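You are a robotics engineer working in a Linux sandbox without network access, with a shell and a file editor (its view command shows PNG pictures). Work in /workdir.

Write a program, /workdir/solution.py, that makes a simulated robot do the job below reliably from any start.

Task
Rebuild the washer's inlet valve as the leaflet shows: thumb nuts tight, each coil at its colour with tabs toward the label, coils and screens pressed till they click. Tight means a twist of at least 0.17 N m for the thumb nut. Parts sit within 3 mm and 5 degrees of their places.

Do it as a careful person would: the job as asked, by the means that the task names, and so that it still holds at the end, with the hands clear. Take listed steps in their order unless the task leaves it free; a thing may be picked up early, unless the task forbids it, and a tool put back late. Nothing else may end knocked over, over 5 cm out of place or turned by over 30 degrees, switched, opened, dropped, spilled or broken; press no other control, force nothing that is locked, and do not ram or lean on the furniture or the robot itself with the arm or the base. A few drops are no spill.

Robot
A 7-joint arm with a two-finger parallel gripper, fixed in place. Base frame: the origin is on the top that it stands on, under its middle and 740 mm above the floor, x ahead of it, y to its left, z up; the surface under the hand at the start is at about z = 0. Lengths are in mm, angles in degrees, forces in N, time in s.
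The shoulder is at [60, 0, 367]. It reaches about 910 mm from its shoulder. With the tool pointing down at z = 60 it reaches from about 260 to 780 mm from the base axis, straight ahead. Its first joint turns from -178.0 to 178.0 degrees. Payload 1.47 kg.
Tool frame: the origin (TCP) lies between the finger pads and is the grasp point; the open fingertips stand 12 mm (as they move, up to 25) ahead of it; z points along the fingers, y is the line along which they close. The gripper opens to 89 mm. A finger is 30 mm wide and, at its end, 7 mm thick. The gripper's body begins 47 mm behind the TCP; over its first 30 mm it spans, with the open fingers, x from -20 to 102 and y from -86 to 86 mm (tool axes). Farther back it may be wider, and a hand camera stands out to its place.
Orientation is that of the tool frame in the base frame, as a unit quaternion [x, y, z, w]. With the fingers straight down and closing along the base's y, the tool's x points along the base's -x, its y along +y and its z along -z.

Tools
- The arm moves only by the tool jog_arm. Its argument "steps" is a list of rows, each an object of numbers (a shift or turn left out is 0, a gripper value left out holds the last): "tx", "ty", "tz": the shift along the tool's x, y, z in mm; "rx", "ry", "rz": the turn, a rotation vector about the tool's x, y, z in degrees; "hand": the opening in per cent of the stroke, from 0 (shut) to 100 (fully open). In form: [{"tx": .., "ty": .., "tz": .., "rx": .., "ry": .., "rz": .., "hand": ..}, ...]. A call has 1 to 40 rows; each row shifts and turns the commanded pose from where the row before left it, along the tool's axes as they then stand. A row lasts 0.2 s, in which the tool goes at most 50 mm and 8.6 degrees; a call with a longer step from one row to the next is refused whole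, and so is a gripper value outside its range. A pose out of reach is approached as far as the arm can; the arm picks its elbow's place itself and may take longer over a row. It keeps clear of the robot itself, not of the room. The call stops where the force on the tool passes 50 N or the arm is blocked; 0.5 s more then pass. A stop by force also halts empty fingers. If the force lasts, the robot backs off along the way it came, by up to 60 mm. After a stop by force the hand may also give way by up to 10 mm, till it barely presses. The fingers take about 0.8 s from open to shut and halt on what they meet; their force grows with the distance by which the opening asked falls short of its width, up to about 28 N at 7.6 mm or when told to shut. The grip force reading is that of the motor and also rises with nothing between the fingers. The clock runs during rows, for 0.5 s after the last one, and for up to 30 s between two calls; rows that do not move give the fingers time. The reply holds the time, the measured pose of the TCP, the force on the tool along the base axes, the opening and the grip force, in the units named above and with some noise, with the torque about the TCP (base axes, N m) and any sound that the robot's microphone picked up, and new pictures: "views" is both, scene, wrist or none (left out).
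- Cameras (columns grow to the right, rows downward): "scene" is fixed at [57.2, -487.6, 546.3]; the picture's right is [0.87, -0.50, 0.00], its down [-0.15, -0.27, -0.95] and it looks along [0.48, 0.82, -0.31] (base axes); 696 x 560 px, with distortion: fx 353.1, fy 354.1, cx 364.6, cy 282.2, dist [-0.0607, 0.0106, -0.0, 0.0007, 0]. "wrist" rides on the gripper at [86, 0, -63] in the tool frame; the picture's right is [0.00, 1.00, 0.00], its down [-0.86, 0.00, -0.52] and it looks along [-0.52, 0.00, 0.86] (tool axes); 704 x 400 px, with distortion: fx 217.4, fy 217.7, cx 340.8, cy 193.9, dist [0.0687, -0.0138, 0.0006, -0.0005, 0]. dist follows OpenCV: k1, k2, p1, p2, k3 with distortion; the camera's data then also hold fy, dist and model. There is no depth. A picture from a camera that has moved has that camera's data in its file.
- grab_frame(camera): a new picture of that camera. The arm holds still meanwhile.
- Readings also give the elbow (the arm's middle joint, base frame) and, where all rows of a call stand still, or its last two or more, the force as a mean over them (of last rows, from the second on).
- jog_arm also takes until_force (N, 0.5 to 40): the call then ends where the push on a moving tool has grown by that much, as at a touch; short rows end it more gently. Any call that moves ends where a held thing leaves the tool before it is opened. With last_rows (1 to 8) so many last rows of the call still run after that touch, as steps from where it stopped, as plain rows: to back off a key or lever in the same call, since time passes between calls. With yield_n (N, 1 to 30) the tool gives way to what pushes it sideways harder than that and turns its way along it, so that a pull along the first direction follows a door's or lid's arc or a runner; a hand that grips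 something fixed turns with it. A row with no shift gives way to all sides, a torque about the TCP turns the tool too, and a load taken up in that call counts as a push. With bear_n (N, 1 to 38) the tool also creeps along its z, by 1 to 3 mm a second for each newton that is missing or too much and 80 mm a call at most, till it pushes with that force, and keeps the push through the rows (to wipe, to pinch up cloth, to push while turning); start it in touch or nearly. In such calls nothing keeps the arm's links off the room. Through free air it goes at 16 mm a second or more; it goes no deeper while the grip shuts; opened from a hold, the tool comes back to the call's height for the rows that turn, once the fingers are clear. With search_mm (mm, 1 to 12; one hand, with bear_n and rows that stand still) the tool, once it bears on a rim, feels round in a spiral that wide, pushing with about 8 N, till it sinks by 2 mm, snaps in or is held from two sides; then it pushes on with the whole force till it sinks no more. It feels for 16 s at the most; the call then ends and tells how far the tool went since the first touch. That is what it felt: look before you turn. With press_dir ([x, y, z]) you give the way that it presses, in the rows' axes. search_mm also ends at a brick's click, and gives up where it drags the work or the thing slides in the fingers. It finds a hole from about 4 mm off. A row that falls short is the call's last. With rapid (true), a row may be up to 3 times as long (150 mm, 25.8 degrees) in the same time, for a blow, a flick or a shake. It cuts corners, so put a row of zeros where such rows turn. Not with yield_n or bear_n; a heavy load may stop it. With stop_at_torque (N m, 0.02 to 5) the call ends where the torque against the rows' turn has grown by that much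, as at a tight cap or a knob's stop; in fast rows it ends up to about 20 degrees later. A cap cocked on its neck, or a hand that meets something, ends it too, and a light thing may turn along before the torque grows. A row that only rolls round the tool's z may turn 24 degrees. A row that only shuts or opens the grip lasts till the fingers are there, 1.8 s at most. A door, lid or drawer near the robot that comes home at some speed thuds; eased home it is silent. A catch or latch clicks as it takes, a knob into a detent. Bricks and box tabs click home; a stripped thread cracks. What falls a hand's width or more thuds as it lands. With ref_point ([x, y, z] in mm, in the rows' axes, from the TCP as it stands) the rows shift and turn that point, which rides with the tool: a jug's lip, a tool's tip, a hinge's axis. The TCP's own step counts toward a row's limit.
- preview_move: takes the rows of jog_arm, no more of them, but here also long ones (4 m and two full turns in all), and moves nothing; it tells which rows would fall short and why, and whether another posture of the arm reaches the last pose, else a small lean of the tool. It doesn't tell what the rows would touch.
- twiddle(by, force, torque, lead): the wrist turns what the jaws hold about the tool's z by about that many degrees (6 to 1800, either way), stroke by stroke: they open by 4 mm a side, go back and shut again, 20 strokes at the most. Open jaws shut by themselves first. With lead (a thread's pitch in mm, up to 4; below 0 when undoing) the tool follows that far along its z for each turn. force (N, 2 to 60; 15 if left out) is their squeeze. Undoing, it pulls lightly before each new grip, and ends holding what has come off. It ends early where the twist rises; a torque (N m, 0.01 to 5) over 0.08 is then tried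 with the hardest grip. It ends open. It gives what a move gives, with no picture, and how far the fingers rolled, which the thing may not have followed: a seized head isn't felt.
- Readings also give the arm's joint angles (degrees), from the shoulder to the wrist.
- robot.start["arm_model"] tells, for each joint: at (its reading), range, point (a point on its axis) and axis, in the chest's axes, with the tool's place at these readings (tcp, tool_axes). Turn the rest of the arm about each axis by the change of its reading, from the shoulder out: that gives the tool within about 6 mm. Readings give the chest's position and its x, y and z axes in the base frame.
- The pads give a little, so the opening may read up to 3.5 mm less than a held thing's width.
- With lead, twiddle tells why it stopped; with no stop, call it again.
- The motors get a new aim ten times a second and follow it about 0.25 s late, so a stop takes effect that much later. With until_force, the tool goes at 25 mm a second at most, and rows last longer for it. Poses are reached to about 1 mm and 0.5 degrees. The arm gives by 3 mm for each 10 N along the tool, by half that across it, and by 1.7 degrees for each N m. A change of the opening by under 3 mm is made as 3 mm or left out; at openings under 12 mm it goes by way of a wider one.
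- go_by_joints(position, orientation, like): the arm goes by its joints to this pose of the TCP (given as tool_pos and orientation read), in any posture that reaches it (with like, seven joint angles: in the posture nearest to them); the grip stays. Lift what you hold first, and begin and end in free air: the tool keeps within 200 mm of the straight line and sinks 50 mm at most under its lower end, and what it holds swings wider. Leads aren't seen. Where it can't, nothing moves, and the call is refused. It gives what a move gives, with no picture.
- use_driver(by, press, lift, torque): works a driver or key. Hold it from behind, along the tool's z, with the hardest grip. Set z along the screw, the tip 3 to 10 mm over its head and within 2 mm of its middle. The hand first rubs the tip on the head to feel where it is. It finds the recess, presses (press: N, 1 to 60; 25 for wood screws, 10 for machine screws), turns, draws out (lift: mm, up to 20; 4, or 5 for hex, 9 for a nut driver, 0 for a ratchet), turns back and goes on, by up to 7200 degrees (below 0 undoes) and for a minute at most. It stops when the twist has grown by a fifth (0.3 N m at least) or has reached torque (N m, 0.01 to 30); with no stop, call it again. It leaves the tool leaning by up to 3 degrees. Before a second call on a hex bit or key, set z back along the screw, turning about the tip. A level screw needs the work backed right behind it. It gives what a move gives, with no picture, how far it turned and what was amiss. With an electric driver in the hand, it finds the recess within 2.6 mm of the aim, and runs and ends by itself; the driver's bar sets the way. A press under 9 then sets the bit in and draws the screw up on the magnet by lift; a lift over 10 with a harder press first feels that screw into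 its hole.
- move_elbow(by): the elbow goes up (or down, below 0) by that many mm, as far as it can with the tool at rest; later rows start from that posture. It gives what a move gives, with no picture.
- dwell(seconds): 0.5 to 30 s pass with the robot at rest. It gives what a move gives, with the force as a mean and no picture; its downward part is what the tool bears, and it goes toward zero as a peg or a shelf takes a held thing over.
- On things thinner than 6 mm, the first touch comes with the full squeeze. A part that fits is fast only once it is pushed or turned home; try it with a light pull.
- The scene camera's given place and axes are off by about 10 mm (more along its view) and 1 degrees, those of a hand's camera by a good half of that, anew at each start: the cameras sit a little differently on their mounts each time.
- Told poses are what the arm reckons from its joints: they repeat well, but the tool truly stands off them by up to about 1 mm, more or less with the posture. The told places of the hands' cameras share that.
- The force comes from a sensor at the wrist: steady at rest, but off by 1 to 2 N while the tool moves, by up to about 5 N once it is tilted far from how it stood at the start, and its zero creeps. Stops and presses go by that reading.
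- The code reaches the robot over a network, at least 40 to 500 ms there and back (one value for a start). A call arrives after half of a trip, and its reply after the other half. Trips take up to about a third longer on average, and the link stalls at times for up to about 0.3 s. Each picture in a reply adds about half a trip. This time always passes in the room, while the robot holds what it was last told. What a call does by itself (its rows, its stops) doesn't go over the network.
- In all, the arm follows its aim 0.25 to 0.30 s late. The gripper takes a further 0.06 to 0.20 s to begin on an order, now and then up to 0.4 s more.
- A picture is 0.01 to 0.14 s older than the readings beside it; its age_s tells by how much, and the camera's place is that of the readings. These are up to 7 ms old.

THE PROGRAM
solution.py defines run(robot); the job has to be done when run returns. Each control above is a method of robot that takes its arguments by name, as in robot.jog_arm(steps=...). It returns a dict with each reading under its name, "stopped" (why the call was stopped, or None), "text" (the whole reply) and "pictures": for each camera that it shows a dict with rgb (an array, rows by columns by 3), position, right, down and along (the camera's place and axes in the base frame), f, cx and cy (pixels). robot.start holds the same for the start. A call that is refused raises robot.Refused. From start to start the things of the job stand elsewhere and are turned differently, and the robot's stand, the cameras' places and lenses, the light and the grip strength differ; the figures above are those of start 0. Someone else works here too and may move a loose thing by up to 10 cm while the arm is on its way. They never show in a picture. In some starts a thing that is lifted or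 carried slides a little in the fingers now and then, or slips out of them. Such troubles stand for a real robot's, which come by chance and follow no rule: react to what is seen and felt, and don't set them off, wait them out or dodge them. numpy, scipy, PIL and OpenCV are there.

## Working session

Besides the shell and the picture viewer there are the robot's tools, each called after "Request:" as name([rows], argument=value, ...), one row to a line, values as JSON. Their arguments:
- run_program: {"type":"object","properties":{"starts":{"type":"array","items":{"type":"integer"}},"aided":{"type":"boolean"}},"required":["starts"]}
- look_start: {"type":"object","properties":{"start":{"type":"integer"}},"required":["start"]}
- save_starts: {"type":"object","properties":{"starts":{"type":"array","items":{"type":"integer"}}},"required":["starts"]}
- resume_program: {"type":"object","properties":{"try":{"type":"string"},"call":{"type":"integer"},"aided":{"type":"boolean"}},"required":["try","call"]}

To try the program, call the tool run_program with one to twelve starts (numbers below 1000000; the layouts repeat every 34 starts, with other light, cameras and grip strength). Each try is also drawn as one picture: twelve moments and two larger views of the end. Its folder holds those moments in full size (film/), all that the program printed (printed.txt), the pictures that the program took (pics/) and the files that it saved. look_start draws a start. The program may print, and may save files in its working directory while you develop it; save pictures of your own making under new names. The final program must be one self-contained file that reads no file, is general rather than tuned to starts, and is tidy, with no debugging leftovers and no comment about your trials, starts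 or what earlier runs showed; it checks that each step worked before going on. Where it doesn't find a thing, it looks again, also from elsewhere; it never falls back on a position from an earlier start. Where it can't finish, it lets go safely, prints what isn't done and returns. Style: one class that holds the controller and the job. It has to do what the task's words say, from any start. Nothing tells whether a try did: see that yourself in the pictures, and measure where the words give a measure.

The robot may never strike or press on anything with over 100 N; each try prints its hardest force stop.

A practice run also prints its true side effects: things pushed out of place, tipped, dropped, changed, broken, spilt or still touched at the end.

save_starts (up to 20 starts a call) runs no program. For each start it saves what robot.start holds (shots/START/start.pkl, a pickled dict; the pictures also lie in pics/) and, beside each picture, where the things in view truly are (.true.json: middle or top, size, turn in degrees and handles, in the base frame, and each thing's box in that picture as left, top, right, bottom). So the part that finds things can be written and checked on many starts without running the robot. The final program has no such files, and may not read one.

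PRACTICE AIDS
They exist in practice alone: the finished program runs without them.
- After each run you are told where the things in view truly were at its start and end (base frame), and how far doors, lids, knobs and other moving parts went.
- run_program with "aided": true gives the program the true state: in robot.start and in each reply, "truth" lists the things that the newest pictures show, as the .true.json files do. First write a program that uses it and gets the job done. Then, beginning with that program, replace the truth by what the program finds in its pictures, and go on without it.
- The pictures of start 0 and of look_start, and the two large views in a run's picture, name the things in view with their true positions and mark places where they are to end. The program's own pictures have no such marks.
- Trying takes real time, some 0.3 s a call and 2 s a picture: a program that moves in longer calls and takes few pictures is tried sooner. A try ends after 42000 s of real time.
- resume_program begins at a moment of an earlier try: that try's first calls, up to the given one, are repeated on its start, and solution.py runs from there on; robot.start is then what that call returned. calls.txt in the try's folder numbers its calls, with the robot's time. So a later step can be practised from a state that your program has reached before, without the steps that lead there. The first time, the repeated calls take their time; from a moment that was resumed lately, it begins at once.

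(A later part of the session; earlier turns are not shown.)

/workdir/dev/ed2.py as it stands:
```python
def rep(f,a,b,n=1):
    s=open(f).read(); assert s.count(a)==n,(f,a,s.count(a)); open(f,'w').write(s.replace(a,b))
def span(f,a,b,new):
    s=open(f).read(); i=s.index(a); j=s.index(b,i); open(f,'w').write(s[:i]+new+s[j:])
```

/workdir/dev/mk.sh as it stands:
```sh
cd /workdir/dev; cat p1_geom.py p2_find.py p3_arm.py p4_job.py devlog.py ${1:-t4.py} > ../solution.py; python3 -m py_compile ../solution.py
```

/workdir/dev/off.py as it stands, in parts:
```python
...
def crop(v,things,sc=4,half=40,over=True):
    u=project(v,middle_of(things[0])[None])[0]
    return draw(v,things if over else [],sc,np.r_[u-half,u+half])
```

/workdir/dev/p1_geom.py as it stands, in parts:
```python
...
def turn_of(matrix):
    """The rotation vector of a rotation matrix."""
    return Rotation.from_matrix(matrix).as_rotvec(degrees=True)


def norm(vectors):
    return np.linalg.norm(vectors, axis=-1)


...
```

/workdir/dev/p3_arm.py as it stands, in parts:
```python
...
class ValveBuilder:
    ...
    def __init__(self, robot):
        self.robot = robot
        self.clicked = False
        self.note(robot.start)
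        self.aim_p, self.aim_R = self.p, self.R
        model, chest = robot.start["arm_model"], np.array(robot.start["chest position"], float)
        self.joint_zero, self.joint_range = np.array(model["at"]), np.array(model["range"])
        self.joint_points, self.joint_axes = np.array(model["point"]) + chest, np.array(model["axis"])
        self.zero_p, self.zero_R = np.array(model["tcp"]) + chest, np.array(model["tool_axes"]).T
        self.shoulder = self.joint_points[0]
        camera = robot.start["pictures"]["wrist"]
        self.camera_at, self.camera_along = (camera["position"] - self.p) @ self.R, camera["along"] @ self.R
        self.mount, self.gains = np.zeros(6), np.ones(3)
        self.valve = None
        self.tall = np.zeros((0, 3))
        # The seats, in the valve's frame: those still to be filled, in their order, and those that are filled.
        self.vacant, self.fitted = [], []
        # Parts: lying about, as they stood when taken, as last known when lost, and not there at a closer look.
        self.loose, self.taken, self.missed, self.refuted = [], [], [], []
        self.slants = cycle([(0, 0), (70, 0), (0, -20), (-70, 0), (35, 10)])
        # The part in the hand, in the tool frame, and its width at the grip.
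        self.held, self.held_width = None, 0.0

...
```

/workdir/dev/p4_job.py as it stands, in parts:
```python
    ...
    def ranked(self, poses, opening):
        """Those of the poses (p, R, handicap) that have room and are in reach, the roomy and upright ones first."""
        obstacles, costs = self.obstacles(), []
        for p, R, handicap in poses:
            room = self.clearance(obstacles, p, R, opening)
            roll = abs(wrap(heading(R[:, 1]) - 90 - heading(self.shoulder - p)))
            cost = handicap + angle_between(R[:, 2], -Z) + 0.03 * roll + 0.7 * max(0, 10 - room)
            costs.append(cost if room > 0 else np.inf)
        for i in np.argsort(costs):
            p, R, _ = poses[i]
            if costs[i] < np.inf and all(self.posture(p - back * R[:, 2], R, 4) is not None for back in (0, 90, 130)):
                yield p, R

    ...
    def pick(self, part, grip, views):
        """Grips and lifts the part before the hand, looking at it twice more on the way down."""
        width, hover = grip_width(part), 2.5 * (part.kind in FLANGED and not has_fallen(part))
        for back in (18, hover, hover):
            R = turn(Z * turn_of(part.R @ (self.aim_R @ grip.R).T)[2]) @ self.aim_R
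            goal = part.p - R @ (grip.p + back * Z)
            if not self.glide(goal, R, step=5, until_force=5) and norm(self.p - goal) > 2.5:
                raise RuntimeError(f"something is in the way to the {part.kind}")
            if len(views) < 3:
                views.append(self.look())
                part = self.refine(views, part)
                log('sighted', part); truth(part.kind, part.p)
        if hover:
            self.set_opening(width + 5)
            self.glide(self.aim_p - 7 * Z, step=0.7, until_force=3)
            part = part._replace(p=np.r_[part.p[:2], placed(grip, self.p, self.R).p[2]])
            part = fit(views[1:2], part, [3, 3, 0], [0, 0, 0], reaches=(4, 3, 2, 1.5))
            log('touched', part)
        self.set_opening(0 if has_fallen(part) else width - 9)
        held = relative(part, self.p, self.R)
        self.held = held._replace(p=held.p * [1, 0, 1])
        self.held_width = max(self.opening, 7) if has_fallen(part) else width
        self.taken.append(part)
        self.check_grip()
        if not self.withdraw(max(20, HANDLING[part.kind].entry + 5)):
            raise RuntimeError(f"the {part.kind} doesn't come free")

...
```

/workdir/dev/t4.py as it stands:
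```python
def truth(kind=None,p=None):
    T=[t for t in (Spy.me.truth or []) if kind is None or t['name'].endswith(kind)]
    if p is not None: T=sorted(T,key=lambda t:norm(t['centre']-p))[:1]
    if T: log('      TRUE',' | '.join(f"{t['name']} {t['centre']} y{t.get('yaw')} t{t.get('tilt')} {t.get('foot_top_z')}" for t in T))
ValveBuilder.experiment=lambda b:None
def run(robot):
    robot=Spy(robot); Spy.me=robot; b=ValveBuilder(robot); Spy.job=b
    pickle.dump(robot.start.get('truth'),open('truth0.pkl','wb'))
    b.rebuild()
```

Request:
resume_program(try="026_start213", call=357, aided=true)

```text
start 213: the program ran to its end; ended at 789 s after 3 calls; force stops 0; side effects: iv tray b is still touched; picture: runs/028_start213/film.png
truly, at the start (base frame, mm): inlet valve body middle [346.0, -370.0, 29.0], turned 153.0 degrees; diaphragm middle [640.0, -408.0, 10.0], turned 166.0 degrees; guide tube middle [626.0, -461.0, 24.0], turned 166.0 degrees; diaphragm middle [586.0, -394.0, 10.0], turned 166.0 degrees; guide tube middle [573.0, -447.0, 24.0], turned 166.0 degrees; diaphragm middle [533.0, -380.0, 10.0], turned 166.0 degrees; guide tube middle [519.0, -434.0, 24.0], turned 166.0 degrees; retainer plate middle [89.0, -380.0, 16.0], turned 166.0 degrees; thumb nut middle [137.0, -336.0, 12.0], turned 166.0 degrees; thumb nut middle [69.0, -318.0, 12.0], turned 166.0 degrees; red coil middle [54.0, -258.0, 22.0], turned 166.0 degrees; yellow coil middle [180.0, -290.0, 22.0], turned 166.0 degrees; blue coil middle [117.0, -274.0, 22.0], turned 166.0 degrees; inlet screen middle [588.0, -508.0, 15.0], turned 166.0 degrees; inlet screen middle [530.0, -493.0, 15.0], turned 166.0 degrees; diaphragm tray middle [573.0, -447.0,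 3.0], turned 166.0 degrees
truly, at the end (base frame, mm): inlet valve body middle [346.0, -370.0, 29.0], turned 153.0 degrees; guide tube middle [313.0, -348.0, 63.0], turned 141.0 degrees; guide tube middle [348.0, -365.0, 63.0], turned 168.0 degrees; guide tube middle [384.0, -384.0, 63.0], turned 168.0 degrees; retainer plate middle [348.0, -366.0, 50.0], turned 153.0 degrees; thumb nut middle [419.0, -402.0, 56.0], turned 176.0 degrees; thumb nut middle [52.0, -320.0, 15.0], turned 100.0 degrees; red coil middle [54.0, -258.0, 22.0], turned 166.0 degrees; yellow coil middle [180.0, -290.0, 22.0], turned 166.0 degrees; blue coil middle [117.0, -274.0, 22.0], turned 166.0 degrees; inlet screen middle [588.0, -508.0, 15.0], turned 166.0 degrees; inlet screen middle [530.0, -493.0, 15.0], turned 166.0 degrees; coil tray middle [103.0, -327.0, 5.0], turned 166.0 degrees; small red t-shirt middle [152.0, -586.0, 29.0], its own corners (two of the hem, then the upper outer ends) [[155.0, -620.0, 7.0], [168.0, -597.0, 0.0], [250.0, -551.0, 0.0], [48.0, -588.0, 0.0]], the middle of its top edge [146.0, -540.0, 0.0], 22% lying open
time_s: 782.7
tool_pos: [32.7, -323.3, 39.5]
orientation: [-0.082, 0.978, 0.017, 0.19]
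force: [0.2, 2.3, 2.2]
wrist_torque: [-0.19, 0.11, -0.08]
gripper_width: 39.2
finger_force: 0.0
joint angles: [-106.2, 23.1, 4.6, 146.2, 45.6, 26.5, 24.7]
elbow: [19.0, -158.1, 616.0]
joints allow a turn about the tool's z of: [160.0, -270.0]
chest position: [0.1, 0.1, 366.9]
chest axes: [[1.0, 0.0, 0.0], [0.0, 1.0, 0.0], [0.0, 0.0, 1.0]]
stopped in row 4: the force on the tool changed by as much as was asked; the commanded pose now lies on the row's line, as far along as the tool got
stopped in row 4: the force on the tool changed by as much as was asked; the commanded pose now lies on the row's line, as far along as the tool got
time_s: 784.0
tool_pos: [32.7, -323.4, 39.6]
orientation: [-0.082, 0.978, 0.017, 0.19]
force: [0.5, 1.0, 1.1]
mean force: [0.4, 1.35, 1.28]
wrist_torque: [-0.18, 0.1, -0.08]
gripper_width: 39.2
finger_force: 0.1
joint angles: [-106.1, 23.1, 4.5, 146.2, 45.6, 26.6, 24.8]
elbow: [19.0, -158.1, 616.0]
joints allow a turn about the tool's z of: [160.0, -270.0]
chest position: [0.1, 0.1, 366.9]
chest axes: [[1.0, 0.0, 0.0], [0.0, 1.0, 0.0], [0.0, 0.0, 1.0]]
time_s: 785.5
tool_pos: [27.0, -324.4, 53.3]
orientation: [-0.082, 0.978, 0.017, 0.19]
force: [0.5, 1.1, 0.6]
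wrist_torque: [-0.14, 0.09, -0.06]
gripper_width: 39.2
finger_force: 0.1
joint angles: [-105.7, 20.3, 2.8, 146.6, 43.0, 28.9, 26.7]
elbow: [21.9, -145.9, 624.1]
joints allow a turn about the tool's z of: [160.0, -260.0]
chest position: [0.1, 0.1, 366.9]
chest axes: [[1.0, 0.0, 0.0], [0.0, 1.0, 0.0], [0.0, 0.0, 1.0]]
time_s: 788.8
tool_pos: [32.7, -323.7, 39.8]
orientation: [-0.082, 0.978, 0.017, 0.19]
force: [0.5, 1.3, 1.7]
wrist_torque: [-0.15, 0.12, -0.07]
gripper_width: 39.2
finger_force: 0.0
joint angles: [-105.7, 23.1, 4.1, 146.1, 45.8, 26.7, 24.6]
elbow: [20.0, -158.1, 616.1]
joints allow a turn about the tool's z of: [160.0, -270.0]
chest position: [0.1, 0.1, 366.9]
chest axes: [[1.0, 0.0, 0.0], [0.0, 1.0, 0.0], [0.0, 0.0, 1.0]]
stopped in row 13: the force on the tool changed by as much as was asked; the commanded pose now lies on the row's line, as far along as the tool got
```

```bash
cd /workdir; ls runs/028_start213/pics | tail -8; python3 -c "
from PIL import Image
import glob
fs=sorted(glob.glob('runs/028_start213/pics/*wrist.png'))
a=Image.open(fs[-1]).crop((200,80,500,330)).resize((750,625),Image.LANCZOS)
b=Image.open('runs/026_start207/pics/527_wrist.png')
c=Image.open('runs/026_start207/pics/511_wrist.png')
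im=Image.new('RGB',(1454,800)); im.paste(a,(0,0)); im.paste(b,(750,0)); im.paste(c,(750,400)); im.save('dev/o.png')"; sed -n 425,486p runs/026_start207/calls.txt | cut -c1-120 | sed 's/ s jog_arm//' | tr '\n' ';'
```

```text
407_scene.json
407_scene.png
407_wrist.json
407_wrist.png
409_scene.json
409_scene.png
409_wrist.json
409_wrist.png
425 1155.4;426 1157.0;427 1158.8 s go_by_joints;428 1160.1;429 1162.3 s go_by_joints;430 1163.5;431 1164.7;432 1168.8;433 1170.4;434 1172.9;435 1176.6;436 1178.0;437 1179.6;438 1181.4;439 1182.7;440 1183.9;441 1185.7;442 1189.0 s go_by_joints;443 1190.2;444 1195.9 s go_by_joints;445 1197.2;446 1198.4;447 1201.8;448 1203.2 s go_by_joints;449 1204.4;450 1206.0;451 1206.4 s preview_move;452 1208.4;453 1209.6;454 1213.7;455 1214.9;456 1217.0;457 1219.8;458 1221.5;459 1222.9 s go_by_joints;460 1224.2;461 1225.4;462 1228.8;463 1230.4 s go_by_joints;464 1231.6;465 1232.8;466 1233.2 s preview_move;467 1235.1;468 1236.3;469 1240.5;470 1241.7;471 1243.7;472 1246.5;473 1249.1;474 1250.5 s go_by_joints;475 1251.7;476 1252.8;477 1256.0;478 1257.5 s go_by_joints;479 1258.6;480 1259.9;481 1260.3 s preview_move;482 1262.2;483 1263.4;484 1267.5;485 1268.7;486 1270.8;
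```

View /workdir/dev/o.png

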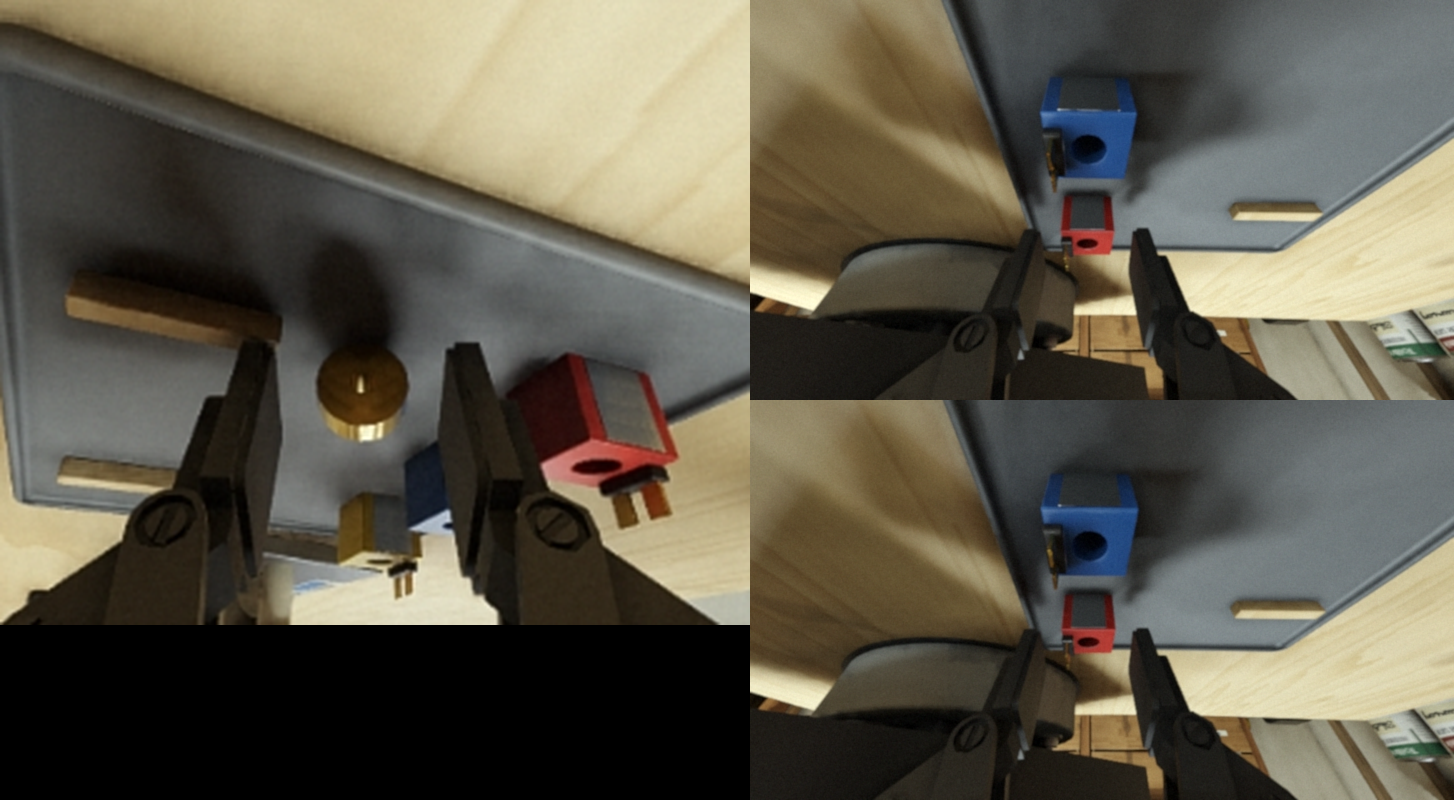

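Request:
resume_program(try="026_start207", call=456, aided=true)

```text
start 207: the program ran to its end; ended at 1226 s after 3 calls; force stops 0; side effects: none; picture: runs/029_start207/film.png
truly, at the start (base frame, mm): inlet valve body middle [353.0, 301.0, 29.0], turned -47.0 degrees; diaphragm middle [504.0, 573.0, 10.0], turned -123.0 degrees; guide tube middle [550.0, 543.0, 23.0], turned -123.0 degrees; diaphragm middle [474.0, 527.0, 10.0], turned -123.0 degrees; guide tube middle [520.0, 497.0, 23.0], turned -123.0 degrees; diaphragm middle [444.0, 481.0, 10.0], turned -123.0 degrees; guide tube middle [490.0, 451.0, 23.0], turned -123.0 degrees; retainer plate middle [317.0, 60.0, 15.0], turned -123.0 degrees; thumb nut middle [289.0, 120.0, 12.0], turned -123.0 degrees; thumb nut middle [251.0, 61.0, 12.0], turned -123.0 degrees; red coil middle [189.0, 65.0, 21.0], turned -123.0 degrees; yellow coil middle [259.0, 175.0, 21.0], turned -123.0 degrees; blue coil middle [224.0, 120.0, 21.0], turned -123.0 degrees; inlet screen middle [582.0, 492.0, 15.0], turned -123.0 degrees; inlet screen middle [550.0, 442.0, 15.0], turned -123.0 degrees; diaphragm tray middle [520.0, 497.0, 3.0], turned -123.0 degrees
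truly, at the end (base frame, mm): inlet valve body middle [353.0, 301.0, 29.0], turned -46.0 degrees; guide tube middle [376.0, 268.0, 62.0], turned -139.0 degrees; guide tube middle [349.0, 297.0, 62.0], turned -139.0 degrees; guide tube middle [322.0, 326.0, 62.0], turned -104.0 degrees; retainer plate middle [349.0, 297.0, 49.0], turned -46.0 degrees; thumb nut middle [294.0, 355.0, 56.0], turned -73.0 degrees; thumb nut middle [404.0, 239.0, 56.0], turned 170.0 degrees; red coil middle [189.0, 65.0, 21.0], turned -123.0 degrees; yellow coil middle [259.0, 175.0, 21.0], turned -123.0 degrees; blue coil middle [224.0, 120.0, 21.0], turned -123.0 degrees; inlet screen middle [409.0, 310.0, 52.0], turned -138.0 degrees; inlet screen middle [365.0, 356.0, 52.0], turned 148.0 degrees; coil tray middle [270.0, 90.0, 5.0], turned -123.0 degrees; small red t-shirt middle [517.0, 54.0, 29.0], its own corners (two of the hem, then the upper outer ends) [[550.0, 46.0, 7.0], [532.0, 65.0, 0.0], [515.0, 158.0, -1.0], [485.0, -45.0, 0.0]], the middle of its top edge [471.0, 63.0, 0.0], 22% lying open
time_s: 1217.0
tool_pos: [194.0, 74.4, 46.5]
orientation: [0.863, 0.479, -0.137, 0.075]
force: [0.7, 0.2, 0.5]
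wrist_torque: [0.0, 0.08, -0.02]
gripper_width: 43.5
finger_force: 0.0
joint angles: [32.3, 8.1, -3.3, 174.0, -30.7, 16.0, 1.7]
elbow: [140.1, 46.9, 649.9]
out of reach, approached as far as the arm can: row 4 (row 4: the arm would meet the robot's body; short by 5.0 mm and 0.0 degrees)
joints allow a turn about the tool's z of: [120.0, 0.0]
chest position: [-0.2, 0.1, 367.0]
chest axes: [[1.0, 0.0, 0.0], [0.0, 1.0, 0.0], [0.0, 0.0, 1.0]]
None
time_s: 1218.6
tool_pos: [194.0, 74.4, 46.6]
orientation: [0.864, 0.479, -0.137, 0.075]
force: [0.6, 0.2, 0.4]
mean force: [0.62, 0.18, 0.48]
wrist_torque: [0.0, 0.07, -0.01]
gripper_width: 43.5
finger_force: 0.0
joint angles: [32.2, 8.1, -3.3, 174.0, -30.7, 16.0, 1.7]
elbow: [140.1, 46.9, 649.9]
joints allow a turn about the tool's z of: [120.0, 0.0]
chest position: [-0.2, 0.1, 367.0]
chest axes: [[1.0, 0.0, 0.0], [0.0, 1.0, 0.0], [0.0, 0.0, 1.0]]
time_s: 1220.6
tool_pos: [196.7, 78.3, 60.1]
orientation: [0.864, 0.479, -0.137, 0.075]
force: [0.7, 0.3, 0.2]
wrist_torque: [-0.02, 0.09, -0.02]
gripper_width: 43.5
finger_force: 0.1
joint angles: [31.4, 2.8, 0.4, 174.7, -22.9, 20.3, -3.5]
elbow: [116.8, 35.0, 657.0]
joints allow a turn about the tool's z of: [180.0, -170.0]
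chest position: [-0.2, 0.1, 367.0]
chest axes: [[1.0, 0.0, 0.0], [0.0, 1.0, 0.0], [0.0, 0.0, 1.0]]
time_s: 1225.5
tool_pos: [194.6, 74.2, 46.2]
orientation: [0.864, 0.479, -0.137, 0.075]
force: [0.7, 0.3, 0.4]
wrist_torque: [-0.01, 0.09, -0.02]
gripper_width: 43.5
finger_force: 0.1
joint angles: [31.9, 8.2, -3.1, 173.9, -30.9, 16.0, 1.8]
elbow: [140.9, 47.1, 650.0]
joints allow a turn about the tool's z of: [120.0, 0.0]
chest position: [-0.2, 0.1, 367.0]
chest axes: [[1.0, 0.0, 0.0], [0.0, 1.0, 0.0], [0.0, 0.0, 1.0]]
```

```bash
cd /workdir/dev; grep -n "red coil" ../runs/027_start207/log.txt | grep -v " cand " | cut -c1-200 | tail -22
```

```text
265:#463 ===== red coil -40.00 88.58
267:#470 sight 0.59 <red coil [189.59 66.19 3.64] t0 yaw-121.4> False
268:#472 sighted <red coil [189.06 65.13 2.92] t0 yaw-121.9>
269:#472       TRUE red coil [189.0, 65.0, 21.0] y-123.0 t0 [3.0, 39.0]
270:#474 sighted <red coil [189.07 65.34 3.00] t0 yaw-121.9>
271:#474       TRUE red coil [189.0, 65.0, 21.0] y-123.0 t0 [3.0, 39.0]
273:#481       TRUE red coil [320.0, 327.0, 125.0] y-46.0 t0 [107.0, 143.0]
276:#483       TRUE red coil [322.0, 326.0, 112.0] y-47.0 t0 [94.0, 130.0]
283:#503 seat red coil 0.78 (1.00, 0.62) 1.36 1.20
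284:#503       TRUE red coil [322.0, 327.0, 72.0] y-48.0 t0 [54.0, 90.0]
```

```bash
cd /workdir/dev && grep -n "something is in the way" -B3 p4_job.py && cat > e42.py <<'EOF'
from ed2 import *
rep('p4_job.py', """                raise RuntimeError(f"something is in the way to the {part.kind}")
""", """                self.blocked.append((goal, R))
                raise RuntimeError(f"something is in the way to the {part.kind}")
""")
rep('p4_job.py', """        \"\"\"Those of the poses (p, R, handicap) that have room and are in reach, the roomy and upright ones first.\"\"\"
""", """        \"\"\"Those of the poses (p, R, handicap) that have room and are in reach.

        The roomy and upright ones come first, and those like one at which the hand was blocked come late.
        \"\"\"
""")
rep('p4_job.py', """            costs.append(cost if room > 0 else np.inf)
""", """            cost += sum(2 * max(0, 30 - norm(turn_of(R @ axes.T))) for at, axes in self.blocked if norm(p - at) < 40)
            costs.append(cost if room > 0 else np.inf)
""")
rep('p3_arm.py', """        self.slants = cycle(""", """        # The tool's poses that it couldn't get to on its way to a grip.
        self.blocked = []
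        self.slants = cycle(""")
EOF
python3 e42.py && sh mk.sh t4.py
```

```text
219-            R = turn(Z * turn_of(part.R @ (self.aim_R @ grip.R).T)[2]) @ self.aim_R
220-            goal = part.p - R @ (grip.p + back * Z)
221-            if not self.glide(goal, R, step=5, until_force=5) and norm(self.p - goal) > 2.5:
222:                raise RuntimeError(f"something is in the way to the {part.kind}")
```

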